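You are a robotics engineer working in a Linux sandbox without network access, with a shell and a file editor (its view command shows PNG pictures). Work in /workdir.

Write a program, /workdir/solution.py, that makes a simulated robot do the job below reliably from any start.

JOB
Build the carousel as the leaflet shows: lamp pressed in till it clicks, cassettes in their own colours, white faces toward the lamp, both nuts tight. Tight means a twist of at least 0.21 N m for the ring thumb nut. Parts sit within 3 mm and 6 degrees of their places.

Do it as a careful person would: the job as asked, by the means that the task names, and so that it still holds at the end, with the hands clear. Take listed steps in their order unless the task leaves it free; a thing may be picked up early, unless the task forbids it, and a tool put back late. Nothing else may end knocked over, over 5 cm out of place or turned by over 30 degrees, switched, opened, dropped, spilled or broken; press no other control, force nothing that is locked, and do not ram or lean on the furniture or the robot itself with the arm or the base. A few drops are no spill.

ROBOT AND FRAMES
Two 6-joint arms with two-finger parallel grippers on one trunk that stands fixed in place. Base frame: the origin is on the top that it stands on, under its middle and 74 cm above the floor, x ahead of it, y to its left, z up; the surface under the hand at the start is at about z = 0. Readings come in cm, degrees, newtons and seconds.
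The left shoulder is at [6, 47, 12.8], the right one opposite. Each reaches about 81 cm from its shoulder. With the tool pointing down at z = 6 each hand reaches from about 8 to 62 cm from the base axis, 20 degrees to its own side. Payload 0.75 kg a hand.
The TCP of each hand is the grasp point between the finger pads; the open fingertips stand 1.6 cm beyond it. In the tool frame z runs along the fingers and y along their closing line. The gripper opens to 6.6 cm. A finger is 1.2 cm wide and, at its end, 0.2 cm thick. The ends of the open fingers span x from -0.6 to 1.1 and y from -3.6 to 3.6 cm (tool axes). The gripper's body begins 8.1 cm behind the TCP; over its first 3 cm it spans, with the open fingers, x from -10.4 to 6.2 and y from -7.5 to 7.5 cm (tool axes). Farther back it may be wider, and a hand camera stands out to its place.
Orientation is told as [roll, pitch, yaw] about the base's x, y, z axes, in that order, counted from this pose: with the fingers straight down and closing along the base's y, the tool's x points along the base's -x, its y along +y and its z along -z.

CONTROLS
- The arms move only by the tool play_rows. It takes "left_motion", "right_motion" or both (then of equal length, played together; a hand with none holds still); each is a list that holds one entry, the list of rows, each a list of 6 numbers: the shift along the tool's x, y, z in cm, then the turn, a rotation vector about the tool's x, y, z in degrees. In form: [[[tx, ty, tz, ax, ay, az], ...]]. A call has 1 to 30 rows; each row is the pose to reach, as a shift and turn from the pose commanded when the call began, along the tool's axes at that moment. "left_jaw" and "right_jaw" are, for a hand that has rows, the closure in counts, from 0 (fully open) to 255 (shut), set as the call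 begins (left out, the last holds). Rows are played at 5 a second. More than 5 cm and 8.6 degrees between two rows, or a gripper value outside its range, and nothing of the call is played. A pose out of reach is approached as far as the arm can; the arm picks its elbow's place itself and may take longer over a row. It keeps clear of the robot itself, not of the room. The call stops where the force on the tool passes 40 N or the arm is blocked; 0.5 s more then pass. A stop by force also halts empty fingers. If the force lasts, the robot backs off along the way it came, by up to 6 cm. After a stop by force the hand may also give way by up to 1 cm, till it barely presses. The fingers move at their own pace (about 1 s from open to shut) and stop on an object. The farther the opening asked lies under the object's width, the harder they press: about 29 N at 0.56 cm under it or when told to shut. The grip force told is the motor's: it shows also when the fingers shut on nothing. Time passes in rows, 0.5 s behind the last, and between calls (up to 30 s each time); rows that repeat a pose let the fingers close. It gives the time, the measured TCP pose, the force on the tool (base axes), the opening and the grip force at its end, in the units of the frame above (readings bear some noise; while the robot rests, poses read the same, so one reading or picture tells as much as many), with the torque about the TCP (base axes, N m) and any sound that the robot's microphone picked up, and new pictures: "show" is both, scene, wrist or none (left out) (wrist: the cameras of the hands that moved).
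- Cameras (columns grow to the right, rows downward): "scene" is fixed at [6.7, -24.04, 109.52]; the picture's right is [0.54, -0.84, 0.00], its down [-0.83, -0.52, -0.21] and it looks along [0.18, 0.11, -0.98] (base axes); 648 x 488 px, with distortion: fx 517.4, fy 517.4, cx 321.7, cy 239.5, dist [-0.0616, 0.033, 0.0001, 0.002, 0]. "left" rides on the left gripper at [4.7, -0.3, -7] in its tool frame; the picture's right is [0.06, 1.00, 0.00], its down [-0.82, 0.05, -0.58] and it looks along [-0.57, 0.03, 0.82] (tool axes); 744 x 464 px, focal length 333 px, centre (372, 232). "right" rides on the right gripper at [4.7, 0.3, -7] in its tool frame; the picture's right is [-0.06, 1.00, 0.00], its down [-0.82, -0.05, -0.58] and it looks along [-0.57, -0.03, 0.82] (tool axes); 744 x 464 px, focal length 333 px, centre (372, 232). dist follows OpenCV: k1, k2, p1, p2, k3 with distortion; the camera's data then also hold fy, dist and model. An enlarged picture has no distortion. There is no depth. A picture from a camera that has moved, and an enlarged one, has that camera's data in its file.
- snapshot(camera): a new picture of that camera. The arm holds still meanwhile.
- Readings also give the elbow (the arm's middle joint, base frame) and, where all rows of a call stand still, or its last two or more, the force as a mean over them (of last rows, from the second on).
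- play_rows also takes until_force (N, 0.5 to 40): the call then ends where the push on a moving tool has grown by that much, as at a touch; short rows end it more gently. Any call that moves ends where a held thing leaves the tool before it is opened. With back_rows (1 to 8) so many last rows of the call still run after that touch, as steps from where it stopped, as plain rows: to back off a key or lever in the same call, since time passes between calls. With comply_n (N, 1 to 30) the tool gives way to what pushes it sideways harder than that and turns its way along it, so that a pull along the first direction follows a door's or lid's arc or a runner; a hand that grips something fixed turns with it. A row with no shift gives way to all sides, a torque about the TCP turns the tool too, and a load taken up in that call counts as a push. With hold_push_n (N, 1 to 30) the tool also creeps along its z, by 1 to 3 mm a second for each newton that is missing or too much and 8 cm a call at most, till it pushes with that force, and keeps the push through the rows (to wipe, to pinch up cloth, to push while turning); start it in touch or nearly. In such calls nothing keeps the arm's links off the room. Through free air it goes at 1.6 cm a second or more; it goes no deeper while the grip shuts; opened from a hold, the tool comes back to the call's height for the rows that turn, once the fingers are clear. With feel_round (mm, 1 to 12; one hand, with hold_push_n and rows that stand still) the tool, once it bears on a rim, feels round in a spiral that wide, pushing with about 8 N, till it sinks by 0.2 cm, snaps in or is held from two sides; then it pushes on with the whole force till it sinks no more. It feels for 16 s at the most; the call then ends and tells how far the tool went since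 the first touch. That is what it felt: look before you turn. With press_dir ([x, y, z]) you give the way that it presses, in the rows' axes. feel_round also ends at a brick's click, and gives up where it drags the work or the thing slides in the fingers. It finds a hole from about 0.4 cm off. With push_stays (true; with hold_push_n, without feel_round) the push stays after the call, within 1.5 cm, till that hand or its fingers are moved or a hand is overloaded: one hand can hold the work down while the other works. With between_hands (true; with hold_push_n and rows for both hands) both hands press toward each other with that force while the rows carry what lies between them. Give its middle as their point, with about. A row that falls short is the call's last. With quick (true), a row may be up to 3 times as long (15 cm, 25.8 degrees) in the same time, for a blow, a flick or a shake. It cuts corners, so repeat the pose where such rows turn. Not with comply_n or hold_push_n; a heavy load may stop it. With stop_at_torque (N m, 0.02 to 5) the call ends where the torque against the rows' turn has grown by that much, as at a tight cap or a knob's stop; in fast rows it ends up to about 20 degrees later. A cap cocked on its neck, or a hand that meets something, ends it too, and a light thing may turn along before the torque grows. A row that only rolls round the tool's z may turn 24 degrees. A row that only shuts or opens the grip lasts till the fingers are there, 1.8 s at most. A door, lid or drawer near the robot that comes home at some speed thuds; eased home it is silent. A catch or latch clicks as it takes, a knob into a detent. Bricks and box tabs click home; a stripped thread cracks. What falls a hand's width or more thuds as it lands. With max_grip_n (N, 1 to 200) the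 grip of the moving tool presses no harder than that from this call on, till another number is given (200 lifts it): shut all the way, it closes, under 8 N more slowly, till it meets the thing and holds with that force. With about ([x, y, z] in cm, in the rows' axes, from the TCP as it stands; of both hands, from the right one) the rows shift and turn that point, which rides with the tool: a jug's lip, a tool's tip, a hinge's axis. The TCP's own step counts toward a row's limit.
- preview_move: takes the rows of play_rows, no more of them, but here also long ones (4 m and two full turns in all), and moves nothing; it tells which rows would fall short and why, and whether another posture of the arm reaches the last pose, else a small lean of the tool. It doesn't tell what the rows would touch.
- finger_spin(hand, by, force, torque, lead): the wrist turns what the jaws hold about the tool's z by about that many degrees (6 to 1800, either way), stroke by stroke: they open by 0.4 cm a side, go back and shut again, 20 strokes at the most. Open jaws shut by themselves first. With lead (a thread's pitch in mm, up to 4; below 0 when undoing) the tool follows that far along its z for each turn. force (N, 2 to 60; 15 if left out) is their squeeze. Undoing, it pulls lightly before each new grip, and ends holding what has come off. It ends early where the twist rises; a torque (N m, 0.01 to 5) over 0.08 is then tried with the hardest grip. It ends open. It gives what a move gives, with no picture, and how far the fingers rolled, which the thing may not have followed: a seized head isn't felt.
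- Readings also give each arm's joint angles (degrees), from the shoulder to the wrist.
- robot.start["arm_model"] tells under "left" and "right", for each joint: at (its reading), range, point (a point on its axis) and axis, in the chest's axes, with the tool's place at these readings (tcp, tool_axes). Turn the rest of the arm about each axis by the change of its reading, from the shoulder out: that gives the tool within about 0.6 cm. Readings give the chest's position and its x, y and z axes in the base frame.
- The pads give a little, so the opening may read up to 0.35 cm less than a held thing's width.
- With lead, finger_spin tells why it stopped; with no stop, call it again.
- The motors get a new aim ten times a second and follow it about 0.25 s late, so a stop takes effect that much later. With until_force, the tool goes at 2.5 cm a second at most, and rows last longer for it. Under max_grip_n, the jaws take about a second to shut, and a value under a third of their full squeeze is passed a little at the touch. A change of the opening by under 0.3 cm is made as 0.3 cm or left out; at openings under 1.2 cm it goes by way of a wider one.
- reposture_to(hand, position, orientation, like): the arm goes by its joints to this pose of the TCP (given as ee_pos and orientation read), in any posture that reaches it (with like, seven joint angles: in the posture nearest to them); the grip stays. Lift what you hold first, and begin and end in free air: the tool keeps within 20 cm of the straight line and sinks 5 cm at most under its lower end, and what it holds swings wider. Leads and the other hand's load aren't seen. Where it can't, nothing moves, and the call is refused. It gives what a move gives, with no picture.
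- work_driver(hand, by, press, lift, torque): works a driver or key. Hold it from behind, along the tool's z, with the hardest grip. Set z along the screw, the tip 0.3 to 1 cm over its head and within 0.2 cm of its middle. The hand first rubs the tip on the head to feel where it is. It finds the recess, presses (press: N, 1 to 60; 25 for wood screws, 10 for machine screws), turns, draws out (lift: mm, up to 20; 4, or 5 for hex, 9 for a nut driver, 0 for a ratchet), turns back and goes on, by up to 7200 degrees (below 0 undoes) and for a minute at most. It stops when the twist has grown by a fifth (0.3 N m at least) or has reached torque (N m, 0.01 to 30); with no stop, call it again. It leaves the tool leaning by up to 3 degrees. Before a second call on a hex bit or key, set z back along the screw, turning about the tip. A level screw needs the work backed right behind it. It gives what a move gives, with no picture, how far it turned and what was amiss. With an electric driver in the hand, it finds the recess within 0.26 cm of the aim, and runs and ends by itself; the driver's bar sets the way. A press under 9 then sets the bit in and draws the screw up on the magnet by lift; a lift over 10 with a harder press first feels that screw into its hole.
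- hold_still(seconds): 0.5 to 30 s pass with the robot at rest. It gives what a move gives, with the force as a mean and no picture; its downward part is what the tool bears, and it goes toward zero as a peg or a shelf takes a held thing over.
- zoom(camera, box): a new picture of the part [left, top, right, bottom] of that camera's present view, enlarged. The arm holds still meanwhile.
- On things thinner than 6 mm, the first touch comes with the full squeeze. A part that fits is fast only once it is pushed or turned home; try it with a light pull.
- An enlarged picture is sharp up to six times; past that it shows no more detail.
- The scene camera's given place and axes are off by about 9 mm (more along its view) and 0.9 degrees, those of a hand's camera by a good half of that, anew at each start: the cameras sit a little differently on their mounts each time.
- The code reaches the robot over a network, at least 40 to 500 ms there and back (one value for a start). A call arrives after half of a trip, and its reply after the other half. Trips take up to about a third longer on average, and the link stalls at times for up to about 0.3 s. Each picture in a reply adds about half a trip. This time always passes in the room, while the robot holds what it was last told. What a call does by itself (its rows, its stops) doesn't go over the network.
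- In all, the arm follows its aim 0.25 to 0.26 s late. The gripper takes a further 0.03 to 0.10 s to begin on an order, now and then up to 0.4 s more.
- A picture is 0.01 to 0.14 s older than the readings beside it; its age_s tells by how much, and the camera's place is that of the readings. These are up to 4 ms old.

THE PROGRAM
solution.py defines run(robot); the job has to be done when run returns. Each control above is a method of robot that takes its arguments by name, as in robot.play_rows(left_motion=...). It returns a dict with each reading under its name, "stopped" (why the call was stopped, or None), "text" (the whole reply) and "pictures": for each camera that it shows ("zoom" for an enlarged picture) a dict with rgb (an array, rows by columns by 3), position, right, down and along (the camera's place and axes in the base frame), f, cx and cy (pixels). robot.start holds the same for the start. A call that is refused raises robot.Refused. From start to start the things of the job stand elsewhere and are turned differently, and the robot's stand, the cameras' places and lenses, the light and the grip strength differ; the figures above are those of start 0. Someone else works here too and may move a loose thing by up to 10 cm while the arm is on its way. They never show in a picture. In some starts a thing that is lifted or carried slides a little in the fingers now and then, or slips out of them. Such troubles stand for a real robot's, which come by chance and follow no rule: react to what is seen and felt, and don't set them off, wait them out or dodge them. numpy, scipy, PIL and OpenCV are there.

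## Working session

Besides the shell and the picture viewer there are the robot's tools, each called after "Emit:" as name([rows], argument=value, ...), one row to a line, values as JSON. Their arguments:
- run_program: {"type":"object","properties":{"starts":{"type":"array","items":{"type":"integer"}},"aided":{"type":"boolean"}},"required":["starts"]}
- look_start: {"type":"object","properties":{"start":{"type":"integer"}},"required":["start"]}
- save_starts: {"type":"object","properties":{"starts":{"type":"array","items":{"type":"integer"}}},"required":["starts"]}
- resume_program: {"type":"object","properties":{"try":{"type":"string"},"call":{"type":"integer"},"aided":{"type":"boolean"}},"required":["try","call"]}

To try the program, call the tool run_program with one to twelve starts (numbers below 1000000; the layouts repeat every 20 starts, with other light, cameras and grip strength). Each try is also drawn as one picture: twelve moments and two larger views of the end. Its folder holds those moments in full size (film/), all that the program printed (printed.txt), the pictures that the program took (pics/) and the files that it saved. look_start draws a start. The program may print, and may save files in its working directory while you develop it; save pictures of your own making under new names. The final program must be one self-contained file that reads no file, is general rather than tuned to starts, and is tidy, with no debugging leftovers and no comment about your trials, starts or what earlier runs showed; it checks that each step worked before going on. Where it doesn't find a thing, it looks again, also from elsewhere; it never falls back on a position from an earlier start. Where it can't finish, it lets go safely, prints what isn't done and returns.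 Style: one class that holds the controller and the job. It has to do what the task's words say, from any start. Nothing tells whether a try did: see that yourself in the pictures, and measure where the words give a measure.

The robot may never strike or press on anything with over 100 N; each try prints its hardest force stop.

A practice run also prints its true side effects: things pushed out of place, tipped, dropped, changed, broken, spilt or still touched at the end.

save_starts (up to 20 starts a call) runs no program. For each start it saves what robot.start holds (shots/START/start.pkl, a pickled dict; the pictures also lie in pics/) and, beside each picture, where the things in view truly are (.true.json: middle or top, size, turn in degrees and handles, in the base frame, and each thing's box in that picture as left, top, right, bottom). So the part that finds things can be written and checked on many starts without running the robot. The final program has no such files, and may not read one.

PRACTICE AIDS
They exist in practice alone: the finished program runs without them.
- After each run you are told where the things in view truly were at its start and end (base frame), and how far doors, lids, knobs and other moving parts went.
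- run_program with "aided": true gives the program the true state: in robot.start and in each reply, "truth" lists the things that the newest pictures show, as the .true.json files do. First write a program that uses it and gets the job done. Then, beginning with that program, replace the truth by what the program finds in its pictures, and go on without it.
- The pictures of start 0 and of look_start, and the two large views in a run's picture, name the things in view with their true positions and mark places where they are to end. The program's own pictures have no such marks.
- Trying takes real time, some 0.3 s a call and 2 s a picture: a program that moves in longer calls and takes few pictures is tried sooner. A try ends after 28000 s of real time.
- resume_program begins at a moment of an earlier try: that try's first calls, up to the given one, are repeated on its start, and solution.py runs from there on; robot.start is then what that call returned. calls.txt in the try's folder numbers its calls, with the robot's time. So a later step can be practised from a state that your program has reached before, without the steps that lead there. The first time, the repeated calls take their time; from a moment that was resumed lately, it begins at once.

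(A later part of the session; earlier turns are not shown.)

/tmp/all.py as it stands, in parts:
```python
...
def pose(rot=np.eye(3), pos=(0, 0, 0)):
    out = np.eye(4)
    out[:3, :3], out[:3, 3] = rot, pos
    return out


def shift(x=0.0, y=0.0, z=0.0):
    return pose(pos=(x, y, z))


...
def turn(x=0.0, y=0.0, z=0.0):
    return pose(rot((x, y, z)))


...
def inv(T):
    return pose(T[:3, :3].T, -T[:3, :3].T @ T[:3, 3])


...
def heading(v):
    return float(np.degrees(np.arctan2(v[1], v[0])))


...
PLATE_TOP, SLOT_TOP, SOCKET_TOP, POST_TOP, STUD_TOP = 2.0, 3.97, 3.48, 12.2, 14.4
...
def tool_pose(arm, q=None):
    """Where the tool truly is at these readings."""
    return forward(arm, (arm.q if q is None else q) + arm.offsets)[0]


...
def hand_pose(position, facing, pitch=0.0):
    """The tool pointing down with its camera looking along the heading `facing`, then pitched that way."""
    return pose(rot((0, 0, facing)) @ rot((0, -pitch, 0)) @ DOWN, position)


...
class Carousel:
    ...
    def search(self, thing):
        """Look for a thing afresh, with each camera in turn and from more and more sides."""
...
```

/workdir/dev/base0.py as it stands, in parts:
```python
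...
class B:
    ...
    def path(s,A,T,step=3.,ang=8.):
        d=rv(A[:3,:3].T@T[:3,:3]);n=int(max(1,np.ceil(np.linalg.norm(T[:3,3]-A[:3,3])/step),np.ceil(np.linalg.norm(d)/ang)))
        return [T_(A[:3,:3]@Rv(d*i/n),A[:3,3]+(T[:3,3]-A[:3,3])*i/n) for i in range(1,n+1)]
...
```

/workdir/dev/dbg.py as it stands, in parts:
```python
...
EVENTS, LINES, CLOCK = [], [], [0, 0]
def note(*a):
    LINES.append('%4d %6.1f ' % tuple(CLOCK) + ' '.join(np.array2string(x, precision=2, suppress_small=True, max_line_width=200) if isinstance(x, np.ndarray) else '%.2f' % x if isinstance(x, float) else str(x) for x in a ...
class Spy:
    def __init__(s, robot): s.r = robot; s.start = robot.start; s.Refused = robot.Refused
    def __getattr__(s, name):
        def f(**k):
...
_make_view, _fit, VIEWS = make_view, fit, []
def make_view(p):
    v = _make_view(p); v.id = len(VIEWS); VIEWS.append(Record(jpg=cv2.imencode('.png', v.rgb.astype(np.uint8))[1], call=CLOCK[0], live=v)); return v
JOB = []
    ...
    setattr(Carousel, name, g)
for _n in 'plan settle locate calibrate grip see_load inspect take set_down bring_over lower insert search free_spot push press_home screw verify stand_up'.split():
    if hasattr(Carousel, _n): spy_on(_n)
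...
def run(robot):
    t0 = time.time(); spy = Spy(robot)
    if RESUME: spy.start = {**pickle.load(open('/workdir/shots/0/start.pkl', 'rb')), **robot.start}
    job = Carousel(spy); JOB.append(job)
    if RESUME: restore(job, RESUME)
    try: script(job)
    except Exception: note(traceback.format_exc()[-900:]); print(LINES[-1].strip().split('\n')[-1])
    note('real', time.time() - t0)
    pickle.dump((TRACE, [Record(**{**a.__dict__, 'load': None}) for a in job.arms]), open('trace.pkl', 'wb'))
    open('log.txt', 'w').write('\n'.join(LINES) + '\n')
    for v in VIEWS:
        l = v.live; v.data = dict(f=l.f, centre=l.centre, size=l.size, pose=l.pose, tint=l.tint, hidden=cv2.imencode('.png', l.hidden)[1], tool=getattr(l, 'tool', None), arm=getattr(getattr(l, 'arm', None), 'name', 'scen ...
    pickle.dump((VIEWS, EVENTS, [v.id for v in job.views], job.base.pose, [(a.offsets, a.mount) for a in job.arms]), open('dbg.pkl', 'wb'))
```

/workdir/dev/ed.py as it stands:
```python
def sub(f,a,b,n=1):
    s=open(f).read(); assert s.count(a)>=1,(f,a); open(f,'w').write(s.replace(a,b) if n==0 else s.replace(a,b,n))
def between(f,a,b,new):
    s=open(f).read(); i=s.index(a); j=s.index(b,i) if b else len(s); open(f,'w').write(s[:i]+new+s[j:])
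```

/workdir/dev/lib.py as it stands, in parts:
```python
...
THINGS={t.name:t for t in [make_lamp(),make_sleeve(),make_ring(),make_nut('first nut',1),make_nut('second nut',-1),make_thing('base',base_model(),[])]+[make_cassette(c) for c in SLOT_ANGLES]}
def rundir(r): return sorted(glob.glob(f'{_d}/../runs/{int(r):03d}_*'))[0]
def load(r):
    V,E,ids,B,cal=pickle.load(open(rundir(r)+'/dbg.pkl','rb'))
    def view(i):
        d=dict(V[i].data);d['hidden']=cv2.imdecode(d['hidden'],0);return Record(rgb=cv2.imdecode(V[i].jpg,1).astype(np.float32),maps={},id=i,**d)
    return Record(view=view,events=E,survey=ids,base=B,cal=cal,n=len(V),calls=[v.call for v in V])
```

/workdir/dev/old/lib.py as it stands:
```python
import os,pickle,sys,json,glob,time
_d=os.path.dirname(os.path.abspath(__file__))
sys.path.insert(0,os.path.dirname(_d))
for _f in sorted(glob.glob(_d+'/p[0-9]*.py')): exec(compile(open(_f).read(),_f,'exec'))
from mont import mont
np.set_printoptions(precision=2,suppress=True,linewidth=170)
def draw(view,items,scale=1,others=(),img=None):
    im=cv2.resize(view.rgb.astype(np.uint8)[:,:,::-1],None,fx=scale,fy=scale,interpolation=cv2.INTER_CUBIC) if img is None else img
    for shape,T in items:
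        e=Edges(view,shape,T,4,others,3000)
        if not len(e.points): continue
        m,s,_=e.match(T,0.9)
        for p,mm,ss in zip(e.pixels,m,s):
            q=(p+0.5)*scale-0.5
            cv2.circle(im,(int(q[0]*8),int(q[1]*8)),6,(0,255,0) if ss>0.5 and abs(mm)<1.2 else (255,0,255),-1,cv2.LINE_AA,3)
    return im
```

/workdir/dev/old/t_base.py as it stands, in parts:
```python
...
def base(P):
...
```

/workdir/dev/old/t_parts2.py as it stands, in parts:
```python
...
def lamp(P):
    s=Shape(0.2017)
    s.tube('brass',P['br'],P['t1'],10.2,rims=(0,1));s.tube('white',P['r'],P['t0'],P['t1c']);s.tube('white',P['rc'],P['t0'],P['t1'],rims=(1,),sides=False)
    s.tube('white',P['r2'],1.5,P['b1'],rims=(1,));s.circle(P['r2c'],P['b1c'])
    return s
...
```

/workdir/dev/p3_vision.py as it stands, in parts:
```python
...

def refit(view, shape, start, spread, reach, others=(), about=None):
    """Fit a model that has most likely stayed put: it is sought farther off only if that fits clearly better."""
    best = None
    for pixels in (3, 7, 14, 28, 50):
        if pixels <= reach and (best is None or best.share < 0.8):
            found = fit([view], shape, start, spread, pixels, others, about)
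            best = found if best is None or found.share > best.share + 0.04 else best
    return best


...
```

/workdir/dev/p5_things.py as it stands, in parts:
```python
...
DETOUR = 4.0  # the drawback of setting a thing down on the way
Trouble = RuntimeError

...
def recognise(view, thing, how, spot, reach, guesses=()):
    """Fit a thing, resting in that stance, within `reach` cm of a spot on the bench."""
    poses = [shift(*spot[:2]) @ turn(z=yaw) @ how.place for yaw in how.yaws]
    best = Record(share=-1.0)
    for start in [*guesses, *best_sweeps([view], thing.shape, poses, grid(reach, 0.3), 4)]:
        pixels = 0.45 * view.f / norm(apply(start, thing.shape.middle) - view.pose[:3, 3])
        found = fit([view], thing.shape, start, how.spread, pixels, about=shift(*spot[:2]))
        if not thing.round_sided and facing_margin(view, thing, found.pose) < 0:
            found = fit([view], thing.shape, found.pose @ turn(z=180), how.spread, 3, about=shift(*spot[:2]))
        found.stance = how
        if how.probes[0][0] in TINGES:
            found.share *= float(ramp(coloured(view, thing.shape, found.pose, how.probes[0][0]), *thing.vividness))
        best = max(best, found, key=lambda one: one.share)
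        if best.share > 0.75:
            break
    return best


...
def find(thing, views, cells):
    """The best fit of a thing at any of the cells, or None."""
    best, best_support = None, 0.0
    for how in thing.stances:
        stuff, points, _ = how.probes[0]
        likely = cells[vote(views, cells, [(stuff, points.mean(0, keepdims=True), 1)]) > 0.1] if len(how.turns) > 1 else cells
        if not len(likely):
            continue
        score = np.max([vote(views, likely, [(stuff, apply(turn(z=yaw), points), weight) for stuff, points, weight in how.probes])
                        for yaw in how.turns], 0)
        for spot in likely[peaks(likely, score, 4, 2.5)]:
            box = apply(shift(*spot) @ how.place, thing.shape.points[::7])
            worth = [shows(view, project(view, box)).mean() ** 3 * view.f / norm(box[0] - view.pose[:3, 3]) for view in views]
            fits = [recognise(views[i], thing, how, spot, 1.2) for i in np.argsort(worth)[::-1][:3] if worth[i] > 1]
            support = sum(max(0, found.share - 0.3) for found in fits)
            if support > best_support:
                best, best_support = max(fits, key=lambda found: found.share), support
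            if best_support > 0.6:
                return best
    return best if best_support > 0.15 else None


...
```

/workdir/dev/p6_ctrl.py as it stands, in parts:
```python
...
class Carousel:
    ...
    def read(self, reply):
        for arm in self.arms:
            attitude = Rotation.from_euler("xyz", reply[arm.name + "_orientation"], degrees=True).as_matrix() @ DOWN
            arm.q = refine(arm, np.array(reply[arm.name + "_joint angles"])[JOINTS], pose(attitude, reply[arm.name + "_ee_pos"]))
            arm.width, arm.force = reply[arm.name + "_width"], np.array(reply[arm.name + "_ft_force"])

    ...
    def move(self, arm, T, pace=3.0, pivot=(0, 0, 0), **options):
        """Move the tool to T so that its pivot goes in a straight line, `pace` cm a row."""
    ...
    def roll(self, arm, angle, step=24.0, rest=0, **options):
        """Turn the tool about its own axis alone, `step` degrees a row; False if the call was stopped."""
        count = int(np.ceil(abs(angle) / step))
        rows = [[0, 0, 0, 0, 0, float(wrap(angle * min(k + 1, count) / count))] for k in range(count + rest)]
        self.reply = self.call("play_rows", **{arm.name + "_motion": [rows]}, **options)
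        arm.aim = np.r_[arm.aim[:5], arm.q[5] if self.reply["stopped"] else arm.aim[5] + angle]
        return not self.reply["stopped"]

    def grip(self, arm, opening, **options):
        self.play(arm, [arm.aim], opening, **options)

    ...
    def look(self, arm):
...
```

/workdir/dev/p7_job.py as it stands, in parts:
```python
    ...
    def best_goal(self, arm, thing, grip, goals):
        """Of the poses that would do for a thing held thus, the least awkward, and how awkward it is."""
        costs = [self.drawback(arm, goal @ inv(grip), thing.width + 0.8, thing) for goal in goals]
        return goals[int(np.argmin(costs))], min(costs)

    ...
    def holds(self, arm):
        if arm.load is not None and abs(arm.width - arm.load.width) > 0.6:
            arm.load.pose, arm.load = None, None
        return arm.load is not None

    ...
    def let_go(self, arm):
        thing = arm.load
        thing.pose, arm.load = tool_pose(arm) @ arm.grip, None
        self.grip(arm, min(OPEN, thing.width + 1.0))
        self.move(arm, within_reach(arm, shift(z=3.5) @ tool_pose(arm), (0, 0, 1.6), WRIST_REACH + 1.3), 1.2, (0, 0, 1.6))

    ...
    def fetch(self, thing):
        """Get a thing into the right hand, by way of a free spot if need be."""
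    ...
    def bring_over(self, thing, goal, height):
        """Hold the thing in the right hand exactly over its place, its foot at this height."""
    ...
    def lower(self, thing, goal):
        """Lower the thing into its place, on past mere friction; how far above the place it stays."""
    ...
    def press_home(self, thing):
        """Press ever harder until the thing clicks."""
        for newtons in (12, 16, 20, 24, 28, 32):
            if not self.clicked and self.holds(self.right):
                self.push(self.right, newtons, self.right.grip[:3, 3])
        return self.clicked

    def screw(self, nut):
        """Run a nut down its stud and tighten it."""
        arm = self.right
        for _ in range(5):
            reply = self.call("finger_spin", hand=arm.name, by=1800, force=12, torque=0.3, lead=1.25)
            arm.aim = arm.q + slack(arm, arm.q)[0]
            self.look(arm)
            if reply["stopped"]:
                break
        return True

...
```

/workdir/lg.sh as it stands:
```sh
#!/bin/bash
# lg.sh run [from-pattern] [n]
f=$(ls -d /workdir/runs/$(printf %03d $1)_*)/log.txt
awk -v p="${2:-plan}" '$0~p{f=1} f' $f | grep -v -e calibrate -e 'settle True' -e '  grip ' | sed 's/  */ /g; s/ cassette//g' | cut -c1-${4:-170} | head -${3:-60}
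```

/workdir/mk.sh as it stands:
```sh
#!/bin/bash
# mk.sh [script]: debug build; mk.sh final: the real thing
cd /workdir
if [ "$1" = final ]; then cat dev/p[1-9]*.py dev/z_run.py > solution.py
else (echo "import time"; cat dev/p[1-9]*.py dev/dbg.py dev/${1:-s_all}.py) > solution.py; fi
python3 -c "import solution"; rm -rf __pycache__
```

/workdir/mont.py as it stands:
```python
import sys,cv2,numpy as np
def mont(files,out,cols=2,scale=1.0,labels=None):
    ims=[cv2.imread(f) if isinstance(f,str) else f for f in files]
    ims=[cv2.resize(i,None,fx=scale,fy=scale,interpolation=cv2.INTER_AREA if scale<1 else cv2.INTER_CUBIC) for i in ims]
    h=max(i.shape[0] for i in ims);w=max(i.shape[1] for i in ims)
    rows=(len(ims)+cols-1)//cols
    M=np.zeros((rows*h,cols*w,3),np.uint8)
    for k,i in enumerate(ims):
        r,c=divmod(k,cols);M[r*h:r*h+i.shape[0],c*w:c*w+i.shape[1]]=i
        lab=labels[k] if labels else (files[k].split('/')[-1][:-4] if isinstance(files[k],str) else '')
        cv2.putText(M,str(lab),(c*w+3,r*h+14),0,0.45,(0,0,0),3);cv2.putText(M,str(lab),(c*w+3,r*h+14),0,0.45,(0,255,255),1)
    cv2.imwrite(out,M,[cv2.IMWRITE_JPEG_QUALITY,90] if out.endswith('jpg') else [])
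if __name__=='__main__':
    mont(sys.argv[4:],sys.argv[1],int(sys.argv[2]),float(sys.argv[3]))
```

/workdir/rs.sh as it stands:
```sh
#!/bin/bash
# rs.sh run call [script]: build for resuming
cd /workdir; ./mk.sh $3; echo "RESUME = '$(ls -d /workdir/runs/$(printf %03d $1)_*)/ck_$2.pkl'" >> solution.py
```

```bash
cd /workdir && cat dev/ed.py && python3 - <<'E'
import sys; sys.path.insert(0,'dev')
from ed import *
f='dev/p7_job.py'
s=open(f).read()
i=s.index('    def screw(self, nut):')
s=s[:i]+'''    def height(self, T):
        """How high a pose lies above the base's foot."""
        return (inv(self.base.pose) @ T)[2, 3]

    def regrip(self, nut, newtons):
        """Open, roll back and take hold of a nut on its stud again; False if it isn't seen there."""
        arm = self.right
        self.grip(arm, nut.gape - 0.4)
        self.roll(arm, -STROKE - arm.q[5])
        view, found = self.look(arm), Record(share=0.0)
        for yaw in (0, 24, -24):
            if found.share < 0.55:
                found = max(found, refit(view, nut.shape, nut.pose @ turn(z=yaw), [0.2, 0.2, 0.3, 1, 1, 8], 28), key=share)
        if found.share < 0.35:
            return False
        nut.pose = found.pose
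        self.move(arm, hand_pose(nut.pose[:3, 3] + [0, 0, 2.05], heading(-tool_pose(arm)[:3, 0])))
        self.grip(arm, 0, max_grip_n=newtons)
        return abs(arm.width - nut.width) < 0.5

    def screw(self, nut, goal):
        """Start the nut in the hand on its stud, run it down stroke by stroke and tighten it."""
        arm = self.right
        for below in (0, 0.25, 0.5):
            self.move(arm, self.base.pose @ shift(z=STUD_TOP - below - goal[2, 3]) @ goal @ inv(arm.grip))
        self.grip(arm, 0, max_grip_n=6)
        free = self.roll(arm, STROKE - arm.q[5], stop_at_torque=0.1)
        held = tool_pose(arm) @ arm.grip
        if self.height(held) > STUD_TOP - 0.35:
            self.grip(arm, 0, max_grip_n=200)
            return False
        place = self.base.pose @ shift(z=0.8) @ goal
        arm.load, nut.pose = None, place @ turn(z=heading(held[:3, 0]) - heading(place[:3, 0]))
        for _ in range(20):
            if not self.regrip(nut, 6 if free else 200):
                break
            start = arm.q[5]
            if free:
                free = self.roll(arm, 2 * STROKE, stop_at_torque=0.1)
            else:
                free = self.roll(arm, 75, 2.5, stop_at_torque=TIGHT)
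                if not free and self.height(nut.pose) < goal[2, 3] + 0.35:
                    self.grip(arm, nut.gape - 0.4, max_grip_n=200)
                    return True
            nut.pose = nut.pose @ turn(z=start - arm.q[5])
        raise Trouble(f"the {nut.name} could not be screwed down")

    def insert(self, thing):
        arm = self.right
        for _ in range(5):
            if not self.holds(arm):
                self.fetch(thing)
            goal = inv(self.base.pose) @ self.best_goal(arm, thing, arm.grip, [self.base.pose @ goal for goal in thing.goals])[0]
            if not self.bring_over(thing, goal, thing.entry + 0.25):
                continue
            self.clicked = False
            if thing in self.nuts:
                done = self.screw(thing, goal)
            elif thing is self.lamp:
                done = self.lower(thing, goal) < 1.0 and self.press_home(thing)
            else:
                done = self.lower(thing, goal) < 0.4
            if done:
                if arm.load is not None:
                    self.let_go(arm)
                thing.seat = goal
                return
        raise Trouble(f"the {thing.name} would not go in")
'''
open(f,'w').write(s)
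sub('dev/p5_things.py','Trouble = RuntimeError','STROKE, TIGHT = 144.0, 0.3  # the roll to either side for turning a nut, and its final twist in N m\nTrouble = RuntimeError')
sub('dev/p3_vision.py','def refit(view','def share(found):\n    return found.share\n\n\ndef refit(view')
sub('dev/dbg.py',"press_home screw verify","press_home screw regrip verify")
E
grep -n "share" dev/p6_ctrl.py dev/p7_job.py | grep "for share"; ./rs.sh 19 461
```

```text
def sub(f,a,b,n=1):
    s=open(f).read(); assert s.count(a)>=1,(f,a); open(f,'w').write(s.replace(a,b) if n==0 else s.replace(a,b,n))
def between(f,a,b,new):
    s=open(f).read(); i=s.index(a); j=s.index(b,i) if b else len(s); open(f,'w').write(s[:i]+new+s[j:])
dev/p6_ctrl.py:75:        for share in np.linspace(0, 1, count + 1)[1:]:
dev/p6_ctrl.py:87:        for share in np.linspace(0, 1, count + 1)[1:]:
dev/p6_ctrl.py:112:        self.play(arm, spaced(arm, [arm.aim] + [relaxed + beyond * share for share in (0.25, 0.5, 0.7, 0.85, 1, 1, 1)]))
dev/p6_ctrl.py:113:        self.play(arm, spaced(arm, [arm.aim] + [arm.q + slack(arm, arm.q)[0] + beyond * share for share in (0.5, 0)]))
```

```bash
cd /workdir && python3 - <<'E'
import sys; sys.path.insert(0,'dev')
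from ed import *
sub('dev/p3_vision.py','def share(found):\n    return found.share\n','def best_of(*fits):\n    return max(fits, key=lambda found: found.share)\n')
sub('dev/p7_job.py','found = max(found, refit(view, nut.shape, nut.pose @ turn(z=yaw), [0.2, 0.2, 0.3, 1, 1, 8], 28), key=share)','found = best_of(found, refit(view, nut.shape, nut.pose @ turn(z=yaw), [0.2, 0.2, 0.3, 1, 1, 8], 28))')
sub('dev/p5_things.py','best = max(best, found, key=lambda one: one.share)','best = best_of(best, found)',0)
sub('dev/p5_things.py','max(fits, key=lambda found: found.share)','best_of(*fits)',0)
E
./rs.sh 19 461
```

```text
(no output)
```

Emit:
resume_program(try="runs/019_start0", call=461)

```text
start 0: the program ran to its end; ended at 1043 s after 248 calls; force stops 0; side effects: none; picture: runs/022_start0/film.png
truly, at the start (base frame, cm): carousel base middle [28.3, -21.0, 7.2], turned 76.0 degrees; red strip cassette middle [30.0, 11.0, 5.5], turned 65.0 degrees; orange strip cassette middle [44.8, -51.0, 5.5], turned -90.0 degrees; yellow strip cassette middle [37.0, 10.0, 5.5], turned -54.0 degrees; green strip cassette middle [44.8, -39.0, 5.5], turned -90.0 degrees; teal strip cassette middle [48.3, -42.0, 5.5], turned 88.0 degrees; blue strip cassette middle [24.8, 16.3, 5.5], turned 7.0 degrees; purple strip cassette middle [44.8, -45.0, 5.5], turned -90.0 degrees; brown strip cassette middle [30.3, 15.8, 5.5], turned 98.0 degrees; filter sleeve middle [37.6, 0.5, 6.1], turned 157.0 degrees; carousel top ring middle [30.5, -54.4, 2.4], turned 143.0 degrees; arc lamp middle [43.5, 0.0, 5.7], turned -90.0 degrees; ring thumb nut middle [45.3, 13.8, 1.4], turned 65.0 degrees; ring thumb nut middle [22.2, 9.2, 1.4], turned 16.0 degrees; lamp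 tray middle [35.0, 6.0, 1.1], turned -90.0 degrees; teal test t-shirt middle [50.0, 35.6, 2.8], its own corners (two of the hem, then the upper outer ends) [[56.3, 33.8, 0.2], [53.4, 42.5, 0.2], [50.4, 45.2, 0.1], [54.4, 27.4, 0.1]], the middle of its top edge [40.0, 37.7, 0.2], 20% lying open
truly, at the end (base frame, cm): carousel base middle [28.3, -21.0, 7.2], turned 76.0 degrees; red strip cassette middle [31.2, -28.1, 7.0], turned -158.0 degrees; orange strip cassette middle [34.7, -25.0, 7.0], turned -122.0 degrees; yellow strip cassette middle [35.8, -20.5, 7.0], turned -86.0 degrees; green strip cassette middle [34.1, -16.1, 7.0], turned -50.0 degrees; teal strip cassette middle [25.5, -14.0, 7.0], turned 22.0 degrees; blue strip cassette middle [21.9, -16.9, 7.0], turned 58.0 degrees; purple strip cassette middle [20.7, -21.5, 7.0], turned 94.0 degrees; brown strip cassette middle [22.5, -25.9, 7.0], turned 130.0 degrees; filter sleeve middle [28.3, -21.0, 7.6], turned 127.0 degrees; carousel top ring middle [28.4, -21.0, 13.4], turned 76.0 degrees; arc lamp middle [28.3, -21.0, 7.2], turned -59.0 degrees; ring thumb nut middle [26.5, -28.4, 13.8], turned -32.0 degrees; ring thumb nut middle [30.1, -13.6, 13.8], turned -161.0 degrees; ring tray middle [35.0, -48.0, 1.1], turned -90.0 degrees; teal test t-shirt middle [50.0, 35.6, 2.8], its own corners (two of the hem, then the upper outer ends) [[56.3, 33.8, 0.2], [53.4, 42.5, 0.2], [50.4, 45.2, 0.1], [54.4, 27.4, 0.1]], the middle of its top edge [40.0, 37.7, 0.2], 20% lying open
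```

```bash
cd /workdir && ./lg.sh 22 bring_over 90 130 | grep -v 'regrip first nut True' | tail -50
```

```text
 579 838.2 inspect right second nut False F [-12.7 6.9 -3.8]
 596 863.7 locate second nut [45.4 13.73 0.64] 63.85 0.14
 596 863.7 search second nut None F [5.7 1.4 4.7]
 596 863.7 plan second nut left False 4.02 grasp [0. 0. 2.05] tilt 0.00
 598 867.3 fit inspect v24 second nut 0.46 [-0.08 0.19 0.17 -0.08 -0.12 -0.06]
 598 867.3 inspect left second nut True F [5.5 0.3 3.5]
 598 867.3 plan second nut left False 4.02 grasp [0. 0. 2.05] tilt 0.00
 601 870.5 fit take v25 second nut 0.67 [ 0.02 -0.08 -0.19 -0.25 -0.19 0.41]
 609 880.2 take left second nut True F [2.9 0.3 0.6]
 609 880.2 free_spot [12.2 -0.2 0. ] F [2.9 0.3 0.6]
 613 886.3 fit see_load v26 second nut 0.57 [-0.01 -0.08 -0.21 -0.43 0.54 0.7 ]
 613 886.3 load True [-0.04 -0.03 2.34] [-145.86 -104.86 -0.79] 2.88
 617 891.5 < play_rows stopped in row 5 (left hand): FORCE; 
 619 893.7 set_down left None F [-0.5 1.3 1.7]
 619 893.7 plan second nut right True 0.01 grasp [0. 0. 2.05] tilt 0.00
 623 903.1 fit inspect v27 second nut 0.65 [ 0.12 0.03 0.55 0.26 -0.11 0.16]
 623 903.1 inspect right second nut True F [ -0.6 -11.9 -3.6]
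 623 903.1 plan second nut right True 0.01 grasp [0. 0. 2.05] tilt 0.00
 626 906.2 fit take v28 second nut 0.63 [ 0. 0.01 -0.27 0.18 -0.03 -0.16]
 634 915.2 take right second nut True F [-0.4 -3.1 -6.2]
 637 919.7 fit see_load v29 second nut 0.63 [-0.01 0.03 -0.25 -0.08 -0.07 0.29]
 637 919.7 load True [0.04 0.03 2.24] [ 81.41 -160.45 -0.24] 3.02
 637 919.7 fit see_base v29 base 0.70 [ 0.03 -0.03 -0.09 0.26 -0.26 -0.04]
 640 922.6 fit see_base v30 base 0.68 [ 0.01 0.02 0.02 -0. 0.04 -0.07]
 640 922.6 fit bring_over v30 second nut 0.63 [-0. -0. 0.01 0. -0. 0. ]
 646 929.2 bring_over second nut True F [2.3 0.3 4.1]
 654 941.4 fit regrip v31 second nut 0.68 [-0.04 -0.09 -0.07 0.33 0.36 0.34]
 656 944.7 regrip second nut True F [6.7 4.5 3.4]
 660 953.6 fit regrip v32 second nut 0.66 [ 0.01 -0.01 -0.07 0.01 -0. 3.43]
 662 956.5 regrip second nut True F [-1. -0.7 0.6]
 666 965.6 fit regrip v33 second nut 0.66 [-0.02 0.03 -0.15 0.43 0.09 2.92]
 668 968.6 regrip second nut True F [5.8 5.7 3.5]
 672 976.0 fit regrip v34 second nut 0.68 [ 0.01 -0.01 -0.1 0.27 0.12 7.66]
 674 978.7 regrip second nut True F [-3.9 -6.2 0.1]
 678 988.0 fit regrip v35 second nut 0.70 [-0.02 -0. -0.07 -0.15 -0.04 0.52]
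 680 990.7 regrip second nut True F [6.1 6.3 3. ]
 684 999.2 fit regrip v36 second nut 0.68 [ 0.02 -0.01 -0.11 0.1 0.04 -0.46]
 686 1001.9 regrip second nut True F [-4. -5.4 0.3]
 690 1009.2 fit regrip v37 second nut 0.68 [-0.02 -0.01 -0.12 -0.13 -0.06 -0.3 ]
 692 1012.1 regrip second nut True F [5.1 4.2 2.2]
 696 1019.8 fit regrip v38 second nut 0.68 [ 0. 0. -0.09 0.02 0.08 -0.76]
 698 1022.8 regrip second nut True F [-4.6 -4.8 -1. ]
 699 1024.4 < play_rows stopped in row 4 (right hand): the torque grew by the amount asked; the commanded pose is now the measured
 702 1026.7 fit regrip v39 second nut 0.65 [ 0.01 0.02 -0.01 0.56 -0.32 25.62]
 704 1029.2 regrip second nut True F [ 6.8 13.9 -0.1]
 705 1031.3 < play_rows stopped in row 4 (right hand): the torque grew by the amount asked; the commanded pose is now the measured
 706 1032.3 screw second nut True F [-1.6 -0.7 -1.1]
 706 1032.3 insert second nut None F [-1.6 -0.7 -1.1]
 706 1032.3 CHECKPOINT
 709 1042.6 real 312.97
```

```bash
cd /workdir && ./mk.sh
```

```text
(no output)
```

Emit:
run_program(starts=[1,2,3])

```text
start 1: the program ran to its end; ended at 957 s after 642 calls; force stops 0; side effects: none; picture: runs/023_start1/film.png
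truly, at the start (base frame, cm): carousel base middle [34.0, -20.7, 7.2], turned -97.0 degrees; red strip cassette middle [25.4, 6.0, 5.5], turned 31.0 degrees; orange strip cassette middle [48.0, -51.2, 5.5], turned -72.0 degrees; yellow strip cassette middle [45.2, 14.6, 5.5], turned 79.0 degrees; green strip cassette middle [47.5, -55.6, 5.6], turned -32.0 degrees; teal strip cassette middle [48.4, -42.3, 5.5], turned -88.0 degrees; blue strip cassette middle [33.8, 19.5, 5.0], turned 176.0 degrees; purple strip cassette middle [44.8, -45.0, 5.5], turned -90.0 degrees; brown strip cassette middle [36.5, -5.5, 5.5], turned -171.0 degrees; filter sleeve middle [37.7, 10.9, 6.1], turned -139.0 degrees; carousel top ring middle [33.2, -53.5, 2.5], turned -173.0 degrees; arc lamp middle [43.3, -0.4, 5.7], turned -91.0 degrees; ring thumb nut middle [25.6, 15.3, 1.4], turned 0.0 degrees; ring thumb nut middle [25.7, -2.8, 1.4], turned -118.0 degrees; lamp tray middle [34.9, 5.7, 1.1], turned -91.0 degrees; teal test t-shirt middle [50.0, 35.6, 2.8], its own corners (two of the hem, then the upper outer ends) [[56.3, 33.8, 0.2], [53.4, 42.5, 0.2], [50.4, 45.2, 0.1], [54.4, 27.4, 0.1]], the middle of its top edge [40.0, 37.7, 0.2], 20% lying open
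truly, at the end (base frame, cm): carousel base middle [34.0, -20.7, 7.2], turned -97.0 degrees; red strip cassette middle [30.3, -14.1, 7.0], turned 29.0 degrees; orange strip cassette middle [27.1, -17.5, 7.0], turned 65.0 degrees; yellow strip cassette middle [26.6, -22.2, 7.0], turned 101.0 degrees; green strip cassette middle [28.9, -26.3, 7.0], turned 138.0 degrees; teal strip cassette middle [37.7, -27.3, 7.0], turned -151.0 degrees; blue strip cassette middle [41.0, -23.9, 7.0], turned -115.0 degrees; purple strip cassette middle [41.4, -19.2, 7.0], turned -79.0 degrees; brown strip cassette middle [39.3, -15.1, 7.0], turned -43.0 degrees; filter sleeve middle [34.0, -20.6, 7.6], turned 155.0 degrees; carousel top ring middle [34.0, -20.7, 13.4], turned -97.0 degrees; arc lamp middle [34.0, -20.7, 7.2], turned -97.0 degrees; ring thumb nut middle [35.0, -13.1, 13.8], turned -69.0 degrees; ring thumb nut middle [33.1, -28.2, 13.8], turned 142.0 degrees; ring tray middle [35.0, -48.0, 1.1], turned -90.0 degrees; teal test t-shirt middle [50.0, 35.6, 2.8], its own corners (two of the hem, then the upper outer ends) [[56.3, 33.8, 0.2], [53.4, 42.5, 0.2], [50.4, 45.2, 0.1], [54.4, 27.4, 0.1]], the middle of its top edge [40.0, 37.7, 0.2], 20% lying open

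start 2: the program did not end by itself; ended at 494 s after 358 calls; force stops 0; side effects: none; picture: runs/023_start2/film.png
truly, at the start (base frame, cm): carousel base middle [26.1, -25.5, 7.2], turned -10.0 degrees; red strip cassette middle [22.3, 5.8, 5.5], turned 73.0 degrees; orange strip cassette middle [44.8, -56.0, 5.5], turned -90.0 degrees; yellow strip cassette middle [36.9, 7.2, 5.5], turned -165.0 degrees; green strip cassette middle [44.8, -44.0, 5.5], turned -90.0 degrees; teal strip cassette middle [44.8, -62.0, 5.5], turned -90.0 degrees; blue strip cassette middle [35.6, -7.6, 5.5], turned -105.0 degrees; purple strip cassette middle [47.3, -49.6, 5.5], turned -81.0 degrees; brown strip cassette middle [29.1, 3.1, 5.5], turned 42.0 degrees; filter sleeve middle [22.5, -0.6, 6.1], turned -8.0 degrees; carousel top ring middle [29.8, -55.6, 2.4], turned 12.0 degrees; arc lamp middle [42.8, -4.6, 5.7], turned -90.0 degrees; ring thumb nut middle [27.2, 8.8, 1.4], turned -15.0 degrees; ring thumb nut middle [27.6, -8.1, 1.4], turned 174.0 degrees; lamp tray middle [34.3, 1.3, 1.1], turned -90.0 degrees; light carousel leaflet middle [61.1, -24.3, 13.3], turned -91.0 degrees
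truly, at the end (base frame, cm): carousel base middle [26.1, -25.5, 7.2], turned -10.0 degrees; red strip cassette middle [19.3, -28.8, 7.0], turned 116.0 degrees; orange strip cassette middle [22.5, -32.2, 7.0], turned 152.0 degrees; yellow strip cassette middle [27.2, -33.0, 7.0], turned -172.0 degrees; green strip cassette middle [31.4, -31.0, 7.0], turned -136.0 degrees; teal strip cassette middle [33.0, -22.2, 7.0], turned -65.0 degrees; blue strip cassette middle [29.7, -18.8, 7.0], turned -28.0 degrees; purple strip cassette middle [25.1, -18.0, 7.0], turned 8.0 degrees; brown strip cassette middle [20.9, -20.0, 7.0], turned 44.0 degrees; filter sleeve middle [26.0, -25.5, 7.6], turned -19.0 degrees; carousel top ring middle [29.8, -55.6, 2.4], turned 12.0 degrees; arc lamp middle [26.1, -25.5, 7.2], turned -85.0 degrees; ring thumb nut middle [27.2, 8.8, 1.4], turned -15.0 degrees; ring thumb nut middle [27.6, -8.1, 1.4], turned 174.0 degrees; ring tray middle [35.0, -53.0, 1.1], turned -90.0 degrees; black coupling middle [51.5, -52.3, 0.9], turned 148.0 degrees

start 3: the program ran to its end; ended at 808 s after 581 calls; force stops 0; side effects: lf tray a is still touched; picture: runs/023_start3/film.png
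truly, at the start (base frame, cm): carousel base middle [31.1, -19.2, 7.2], turned -88.0 degrees; red strip cassette middle [37.7, -3.8, 5.5], turned -115.0 degrees; yellow strip cassette middle [23.3, 8.9, 5.5], turned 66.0 degrees; green strip cassette middle [47.9, -42.2, 5.5], turned 93.0 degrees; teal strip cassette middle [44.8, -57.0, 5.5], turned -90.0 degrees; blue strip cassette middle [37.1, 8.5, 5.5], turned 87.0 degrees; purple strip cassette middle [47.5, -55.0, 5.5], turned 79.0 degrees; brown strip cassette middle [27.7, 0.5, 5.5], turned -76.0 degrees; filter sleeve middle [42.2, 11.8, 6.1], turned -93.0 degrees; carousel top ring middle [29.9, -53.5, 2.4], turned -14.0 degrees; arc lamp middle [41.6, 0.8, 5.7], turned -93.0 degrees; ring thumb nut middle [23.7, 17.5, 1.4], turned -2.0 degrees; ring thumb nut middle [28.2, 14.7, 1.4], turned 9.0 degrees; lamp tray middle [33.5, 7.3, 1.1], turned -93.0 degrees; light carousel leaflet middle [62.0, -21.0, 13.3], turned -90.0 degrees; teal test t-shirt middle [50.0, 35.6, 2.8], its own corners (two of the hem, then the upper outer ends) [[56.3, 33.8, 0.2], [53.4, 42.5, 0.2], [50.4, 45.2, 0.1], [54.4, 27.4, 0.1]], the middle of its top edge [40.0, 37.7, 0.2], 20% lying open
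truly, at the end (base frame, cm): carousel base middle [31.1, -19.2, 7.2], turned -88.0 degrees; red strip cassette middle [26.4, -13.3, 7.0], turned 38.0 degrees; orange strip cassette middle [23.7, -17.1, 7.0], turned 74.0 degrees; yellow strip cassette middle [23.9, -21.8, 7.0], turned 110.0 degrees; green strip cassette middle [26.8, -25.5, 7.0], turned 146.0 degrees; teal strip cassette middle [35.7, -25.2, 7.0], turned -141.0 degrees; blue strip cassette middle [38.3, -21.4, 7.0], turned -106.0 degrees; purple strip cassette middle [38.2, -16.6, 7.0], turned -70.0 degrees; brown strip cassette middle [35.3, -12.9, 7.0], turned -34.0 degrees; filter sleeve middle [31.0, -19.2, 7.6], turned -150.0 degrees; carousel top ring middle [31.0, -19.3, 13.4], turned -88.0 degrees; arc lamp middle [31.1, -19.2, 7.2], turned -91.0 degrees; ring thumb nut middle [23.7, 17.5, 1.3], turned -2.0 degrees; ring thumb nut middle [28.2, 14.6, 1.3], turned 9.0 degrees; lamp tray middle [33.5, 7.3, 1.0], turned -93.0 degrees; teal test t-shirt middle [50.0, 35.6, 2.8], its own corners (two of the hem, then the upper outer ends) [[56.3, 33.8, 0.2], [53.4, 42.5, 0.2], [50.4, 45.2, 0.1], [54.4, 27.4, 0.1]], the middle of its top edge [40.0, 37.7, 0.2], 20% lying open
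RuntimeError: the first nut could not be picked up
```

```bash
cd /workdir; ls runs/023_start2 | head -30 | tr '\n' ' '; tail -c 600 runs/023_start2/printed.txt; tail -3 runs/023_start2/calls.txt | cut -c1-200; free -m | head -2; tail -1 runs/023_start1/log.txt; du -sh runs
cat > lg.sh <<'E'
#!/bin/bash
# lg.sh run[_startS] [from-pattern] [n] [width]
d=$(ls -d /workdir/runs/$(printf %03d ${1%%_*})_* | grep "${1#*_}\$" | head -1); [ -z "$d" -o "${1#*_}" = "$1" ] && d=$(ls -d /workdir/runs/$(printf %03d ${1%%_*})_* | head -1)
awk -v p="${2:-plan}" '$0~p{f=1} f' $d/log.txt | grep -v -e calibrate -e 'settle True' -e '  grip ' | sed 's/  */ /g; s/ cassette//g; s/ F \[[^]]*\]//' | cut -c1-${4:-170} | head -${3:-60}
E
./lg.sh 23_start3 'insert top ring' 40 130
```

```text
calls.txt ck_104.pkl ck_135.pkl ck_161.pkl ck_189.pkl ck_216.pkl ck_267.pkl ck_298.pkl ck_327.pkl ck_353.pkl ck_45.pkl ck_78.pkl film film.png pics printed.txt solution.py 356 491.4 s snapshot
357 492.6 s play_rows
358 494.2 s play_rows
               total        used        free      shared  buff/cache   available
Mem:            3984         337        3572          13         296        3647
 642  956.9 real 649.86
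2.1G	runs
 491 706.9 insert top ring None
 491 706.9 CHECKPOINT
 491 706.9 plan first nut left False 4.07 grasp [0. 0. 2.05] tilt 0.00
 493 711.0 fit inspect v78 first nut 0.71 [-0.44 -0.21 0.71 -0.2 0.1 78.91]
 493 711.0 inspect left first nut True
 493 711.0 plan first nut left False 4.03 grasp [0. 0. 2.05] tilt 0.00
 496 714.2 fit take v79 first nut 0.66 [-0.05 -0.07 -0.29 -0.18 -0.07 0.18]
 501 720.0 < play_rows stopped in row 3 (left hand): FORCE; 
 501 720.0 take left first nut False
 501 720.0 plan first nut left False 4.03 grasp [0. 0. 2.05] tilt 0.00
 504 723.0 fit inspect v80 first nut 0.70 [ 0.01 0.06 0.34 -0.08 -0.13 0.03]
 504 723.0 inspect left first nut True
 504 723.0 plan first nut left False 4.03 grasp [0. 0. 2.05] tilt 0.00
 507 726.1 fit take v81 first nut 0.65 [-0. -0.09 -0.35 -0.12 -0.01 -0.09]
 512 732.1 < play_rows stopped in row 2 (left hand): FORCE; 
 512 732.1 take left first nut False
 512 732.1 plan first nut left False 4.03 grasp [0. 0. 2.05] tilt 0.00
 515 735.1 fit inspect v82 first nut 0.71 [ 0.02 0.07 0.39 -0.09 -0.11 -0.16]
 515 735.1 inspect left first nut True
 515 735.1 plan first nut left False 4.03 grasp [0. 0. 2.05] tilt 0.00
 518 738.6 fit take v83 first nut 0.64 [-0.03 -0.06 -0.38 -0.07 -0.09 0.28]
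 526 747.6 < play_rows stopped in row 2 (left hand): FORCE; 
 526 747.6 take left first nut False
 526 747.6 plan first nut left False 4.03 grasp [0. 0. 2.05] tilt 0.00
 529 750.5 fit inspect v84 first nut 0.70 [ 0.04 0.09 0.37 -0.06 -0.08 -0.03]
 529 750.5 inspect left first nut True
 529 750.5 plan first nut left False 4.03 grasp [0. 0. 2.05] tilt 0.00
 532 753.6 fit take v85 first nut 0.68 [-0.03 -0.1 -0.36 -0.03 -0.04 -0.12]
 537 759.9 < play_rows stopped in row 3 (left hand): FORCE; 
 537 759.9 take left first nut False
 537 759.9 plan first nut left False 4.03 grasp [0. 0. 2.05] tilt 0.00
 540 763.1 fit inspect v86 first nut 0.74 [ 0.03 0.07 0.36 -0.06 -0.1 0.08]
 540 763.1 inspect left first nut True
 540 763.1 plan first nut left False 4.03 grasp [0. 0. 2.05] tilt 0.00
 543 766.2 fit take v87 first nut 0.67 [-0.01 -0.06 -0.39 0.04 0.05 0.04]
 548 772.2 < play_rows stopped in row 2 (left hand): FORCE; 
 548 772.2 take left first nut False
 548 772.2 plan first nut left False 4.03 grasp [0. 0. 2.05] tilt 0.00
 551 775.1 fit inspect v88 first nut 0.71 [ 0. 0.05 0.27 0.73 0.49 -0.02]
 551 775.1 inspect left first nut True
```

```bash
cd /workdir && dmesg 2>/dev/null | tail -3; df -h . | tail -1; sed -i 's#^d=.*##' /dev/null; head -c 700 dev/show.py; rm -f v/a.jpg; python3 - <<'E'
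import re
s=open('/workdir/dev/show.py').read()
print(len(s))
E
python3 - <<'E'
import json
t=json.load(open('/workdir/shots/3/pics/000_scene.true.json')) if __import__('os').path.exists('/workdir/shots/3/pics/000_scene.true.json') else None
L=t if isinstance(t,list) else t.get('things',t)
for x in L:
    if 'tray' in str(x.get('name')): print(x)
E
```

```text
/dev/vda        252G  3.5G   78G   5% /
# show.py run cols scale id id ...   (overlay of the last fits in those views; id with r = raw; CROP=x0,y0,x1,y1)
from lib import *
R=load(sys.argv[1]);ims=[];sc=float(sys.argv[3]);crop=os.environ.get('CROP')
for a in sys.argv[4:]:
    i=int(a.rstrip('r'));v=R.view(i);last={}
    for e in R.events:
        if e[0]==i and e[1] in THINGS and (e[1] not in last or e[5]>last[e[1]][5] or e[2]!='recognise'): last[e[1]]=e
    im=draw(v,[] if a[-1]=='r' else [(THINGS[n].shape,v.pose@inv(e[6])@e[4]) for n,e in last.items()],max(sc,1))
    if crop: x0,y0,x1,y1=(int(int(c)*max(sc,1)) for c in crop.split(','));im=im[y0:y1,x0:x1].copy()
    ims.append(im)
mont(ims,'v/a.jpg',int(sys.argv[2]),min(sc,1),sys.710
{'name': 'lamp tray', 'centre': [33.5, 7.3, 1.1], 'size': [26.0, 29.0, 2.1], 'yaw': -93.0, 'tilt': 0, 'foot_top_z': [0.0, 2.1], 'box': [130, 158, 264, 293]}sed: couldn't edit /dev/null: not a regular file
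```

```bash
cd /workdir && sed -n '/^def load/,/^def /p' dev/lib.py | head -20; grep -n "def load" -A8 dev/lib.py | head -3; python3 dev/show.py 023_start3 2 0.7 78 79 2>&1 | tail -2
```

```text
def load(r):
    V,E,ids,B,cal=pickle.load(open(rundir(r)+'/dbg.pkl','rb'))
    def view(i):
        d=dict(V[i].data);d['hidden']=cv2.imdecode(d['hidden'],0);return Record(rgb=cv2.imdecode(V[i].jpg,1).astype(np.float32),maps={},id=i,**d)
    return Record(view=view,events=E,survey=ids,base=B,cal=cal,n=len(V),calls=[v.call for v in V])
27:def load(r):
28-    V,E,ids,B,cal=pickle.load(open(rundir(r)+'/dbg.pkl','rb'))
29-    def view(i):
                                                           ~~~^^^
ValueError: invalid literal for int() with base 10: '023_start3'
```

```bash
cd /workdir && grep -n "rundir" dev/lib.py | head -2; python3 - <<'E'
import re
s=open('/workdir/dev/lib.py').read()
s=re.sub(r"def rundir\(r\):.*\n(    .*\n)*", "def rundir(r):\n    a=str(r).split('_');return sorted(glob.glob('/workdir/runs/%03d_start%s'%(int(a[0]),a[1] if len(a)>1 else '*')))[0]\n", s)
open('/workdir/dev/lib.py','w').write(s)
E
cat > lg.sh <<'E'
#!/bin/bash
# lg.sh run[_start] [from-pattern] [n] [width]
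s='*'; [[ $1 == *_* ]] && s=${1#*_}
d=$(ls -d /workdir/runs/$(printf %03d ${1%%_*})_start$s | head -1)
awk -v p="${2:-plan}" '$0~p{f=1} f' $d/log.txt | grep -v -e calibrate -e 'settle True' -e '  grip ' | sed 's/  */ /g; s/ cassette//g; s/ F \[[^]]*\]//' | cut -c1-${4:-170} | head -${3:-60}
E
cat > rs.sh <<'E'
#!/bin/bash
# rs.sh run[_start] call [script]: build for resuming
s='*'; [[ $1 == *_* ]] && s=${1#*_}
cd /workdir; ./mk.sh $3; echo "RESUME = '$(ls -d /workdir/runs/$(printf %03d ${1%%_*})_start$s | head -1)/ck_$2.pkl'" >> solution.py
E
python3 dev/show.py 23_3 2 0.7 78 79 2>&1 | tail -2
```

```text
26:def rundir(r): return sorted(glob.glob(f'{_d}/../runs/{int(r):03d}_*'))[0]
28:    V,E,ids,B,cal=pickle.load(open(rundir(r)+'/dbg.pkl','rb'))
```

View /workdir/v/a.jpg

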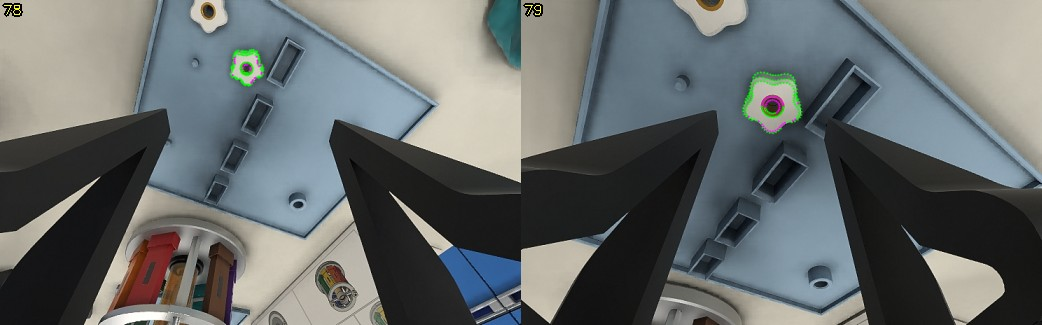

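```bash
cd /workdir && python3 - <<'E'
import sys; sys.path.insert(0,'dev')
from ed import *
f='dev/dbg.py'
sub(f,"def make_view(p):\n","""def _freeze(v):
    l = v.live
    if l is not None: v.data = dict(f=l.f, centre=l.centre, size=l.size, pose=l.pose, tint=l.tint, hidden=cv2.imencode('.png', l.hidden)[1], tool=getattr(l, 'tool', None), arm=getattr(getattr(l, 'arm', None), 'name', 'scene'), q=getattr(l, 'q', None)); v.live = None
def make_view(p):
    for old in VIEWS[:-3]:
        if old.live is not None and not any(old.live is v for v in JOB[0].views) and JOB[0].lamp.pose is not None: _freeze(old)
""")
between(f,"    for v in VIEWS:\n        l = v.live;","    pickle.dump((VIEWS","    for v in VIEWS: _freeze(v)\n")
sub(f,"    LINES.append('%4d","    LINES.append('%4d")
sub(f,"else str(x) for x in a))\n","else str(x) for x in a))\n    open('log.txt', 'a').write(LINES[-1] + '\\n')\n")
sub(f,"    open('log.txt', 'w').write('\\n'.join(LINES) + '\\n')\n","")
sub(f,"note('real', time.time() - t0)","import resource; note('real', time.time() - t0, 'MB', resource.getrusage(0).ru_maxrss // 1024)")
E
cat > an.py <<'E'
# an.py RUN[_start] : anomalies of each start
import sys,glob,re
a=sys.argv[1].split('_');n=int(sys.argv[2]) if len(sys.argv)>2 else 14
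for d in sorted(glob.glob('/workdir/runs/%03d_start%s'%(int(a[0]),a[1] if len(a)>1 else '*'))):
    try: L=open(d+'/log.txt').read().split('\n')
    except Exception: print(d[14:],'no log'); continue
    out=[];prev=''
    for l in L:
        s=re.sub(r' F \[[^]]*\]','',re.sub(' +',' ',l)).replace(' cassette','').strip()
        w=s.split(' ')
        bad=False
        if len(w)>3 and w[2]=='fit':
            m=re.search(r'v\d+ .*? (-?\d\.\d\d) \[(.*)\]',s);v=[float(x) for x in m[2].split()];sh=float(m[1]);d3=sum(x*x for x in v[:3])**.5
            lim={'see_load':.45,'see_base':.9,'take':.8,'inspect':1.8,'regrip':.5}.get(w[3],9)
            bad=sh<.45 or d3>lim or (w[3]=='see_load' and max(map(abs,v[3:]))>4)
            s=s[:s.index('[')]+str([round(x,1) for x in v]).replace(',','')
        elif 'False' in s and not s.split(' ')[2] in('plan','settle','locate'): bad=True
        elif len(w)>2 and w[2] in('search','stand_up','NOTE') or 'Error' in s or 'left the tool' in s or ('heard' in s and 'snap' not in s): bad=True
        elif len(w)>2 and w[2]=='locate' and 'False' in s: bad=True
        elif 'stopped' in s and 'FORCE' not in s and 'torque grew' not in s: bad=True
        if bad: out.append(re.sub(r'^(\d+) \S+',r'\1',s)[:120])
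    print('==',d[14:],re.sub(' +',' ',L[-2])[:60],len(out))
    for s in out[:n]: print('  ',s)
E
python3 an.py 23 10
```

```text
== 023_start1  642 956.9 real 649.86 2
   166 fit inspect v34 blue 0.42 [-0.0 0.1 0.0 0.5 0.2 -0.7]
   635 fit regrip v100 second nut 0.41 [0.2 0.0 0.2 -0.1 0.2 0.1]
023_start2 no log
== 023_start3  581 807.6 real 517.31 14
   86 fit inspect v23 brown 0.43 [-0.1 -0.0 0.1 0.0 0.1 -0.3]
   169 fit inspect v34 blue 0.39 [-0.1 0.1 -0.1 -0.1 -0.1 0.2]
   344 take right red False
   358 take right red False
   369 take right red False
   501 take left first nut False
   512 take left first nut False
   526 take left first nut False
   537 take left first nut False
   548 take left first nut False
```

```bash
cd /workdir && ./lg.sh 23_3 'insert orange' 34 120 | tail -32
```

```text
 333 491.6 plan red right True 0.05 grasp [0. 0. 9.2] tilt 0.00
 336 495.0 fit inspect v57 red 0.70 [ -0.24 -0.07 0.19 -0.19 -0.78 -178.03]
 336 495.0 inspect right red True
 336 495.0 plan red right True 0.23 grasp [0. 0. 9.2] tilt 0.00
 339 497.9 fit take v58 red 0.85 [ 0.07 0.04 0.03 -0.07 -0.43 -0.03]
 344 503.7 < play_rows stopped in row 2 (right hand): FORCE; 
 344 503.7 take right red False
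 344 503.7 plan red right True 0.23 grasp [0. 0. 9.2] tilt 0.00
 347 506.0 fit inspect v59 red 0.70 [-0.09 -0.02 -0.06 0.13 0.51 -0.01]
 347 506.0 inspect right red True
 347 506.0 plan red right True 0.23 grasp [0. 0. 9.2] tilt 0.00
 350 509.1 fit take v60 red 0.86 [ 0.1 0.02 0.03 -0.08 -0.42 0.14]
 358 519.9 < play_rows stopped in row 4 (right hand): FORCE; 
 358 519.9 take right red False
 358 519.9 plan red right True 0.23 grasp [0. 0. 9.2] tilt 0.00
 361 522.4 fit inspect v61 red 0.67 [-0.09 -0.01 -0.02 0.07 0.37 -0.07]
 361 522.4 inspect right red True
 361 522.4 plan red right True 0.23 grasp [0. 0. 9.2] tilt 0.00
 364 525.5 fit take v62 red 0.71 [ 0.14 0.05 0.04 -0.01 -0.75 -0.22]
 369 542.2 < play_rows stopped in row 2 (right hand): FORCE; 
 369 542.2 take right red False
 369 542.2 plan red right True 0.22 grasp [0. 0. 9.2] tilt 0.00
 372 544.6 fit inspect v63 red 0.68 [-0.14 -0.05 -0.08 0.04 0.76 0.26]
 372 544.6 inspect right red True
 372 544.6 plan red right True 0.23 grasp [0. 0. 9.2] tilt 0.00
 375 547.6 fit take v64 red 0.85 [ 0.08 0.01 0.04 -0.11 -0.37 -0.12]
 383 558.0 take right red True
 387 565.1 fit see_load v65 red 0.84 [-0.06 0. 0.01 0.13 0.15 0.18]
 387 565.1 load True [-0.03 -0.05 9.13] [-179.76 0.32 -0.31] 1.09
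 387 565.1 fit see_base v65 base 0.79 [-0.04 -0.04 -0.02 0.07 -0.1 0.1 ]
 390 568.8 fit see_base v66 base 0.73 [ 0.02 0.02 -0.03 -0.03 0.04 -0.01]
 390 568.8 fit bring_over v66 red 0.77 [-0.01 -0.01 -0.02 -0.02 -0.01 -0.01]
```

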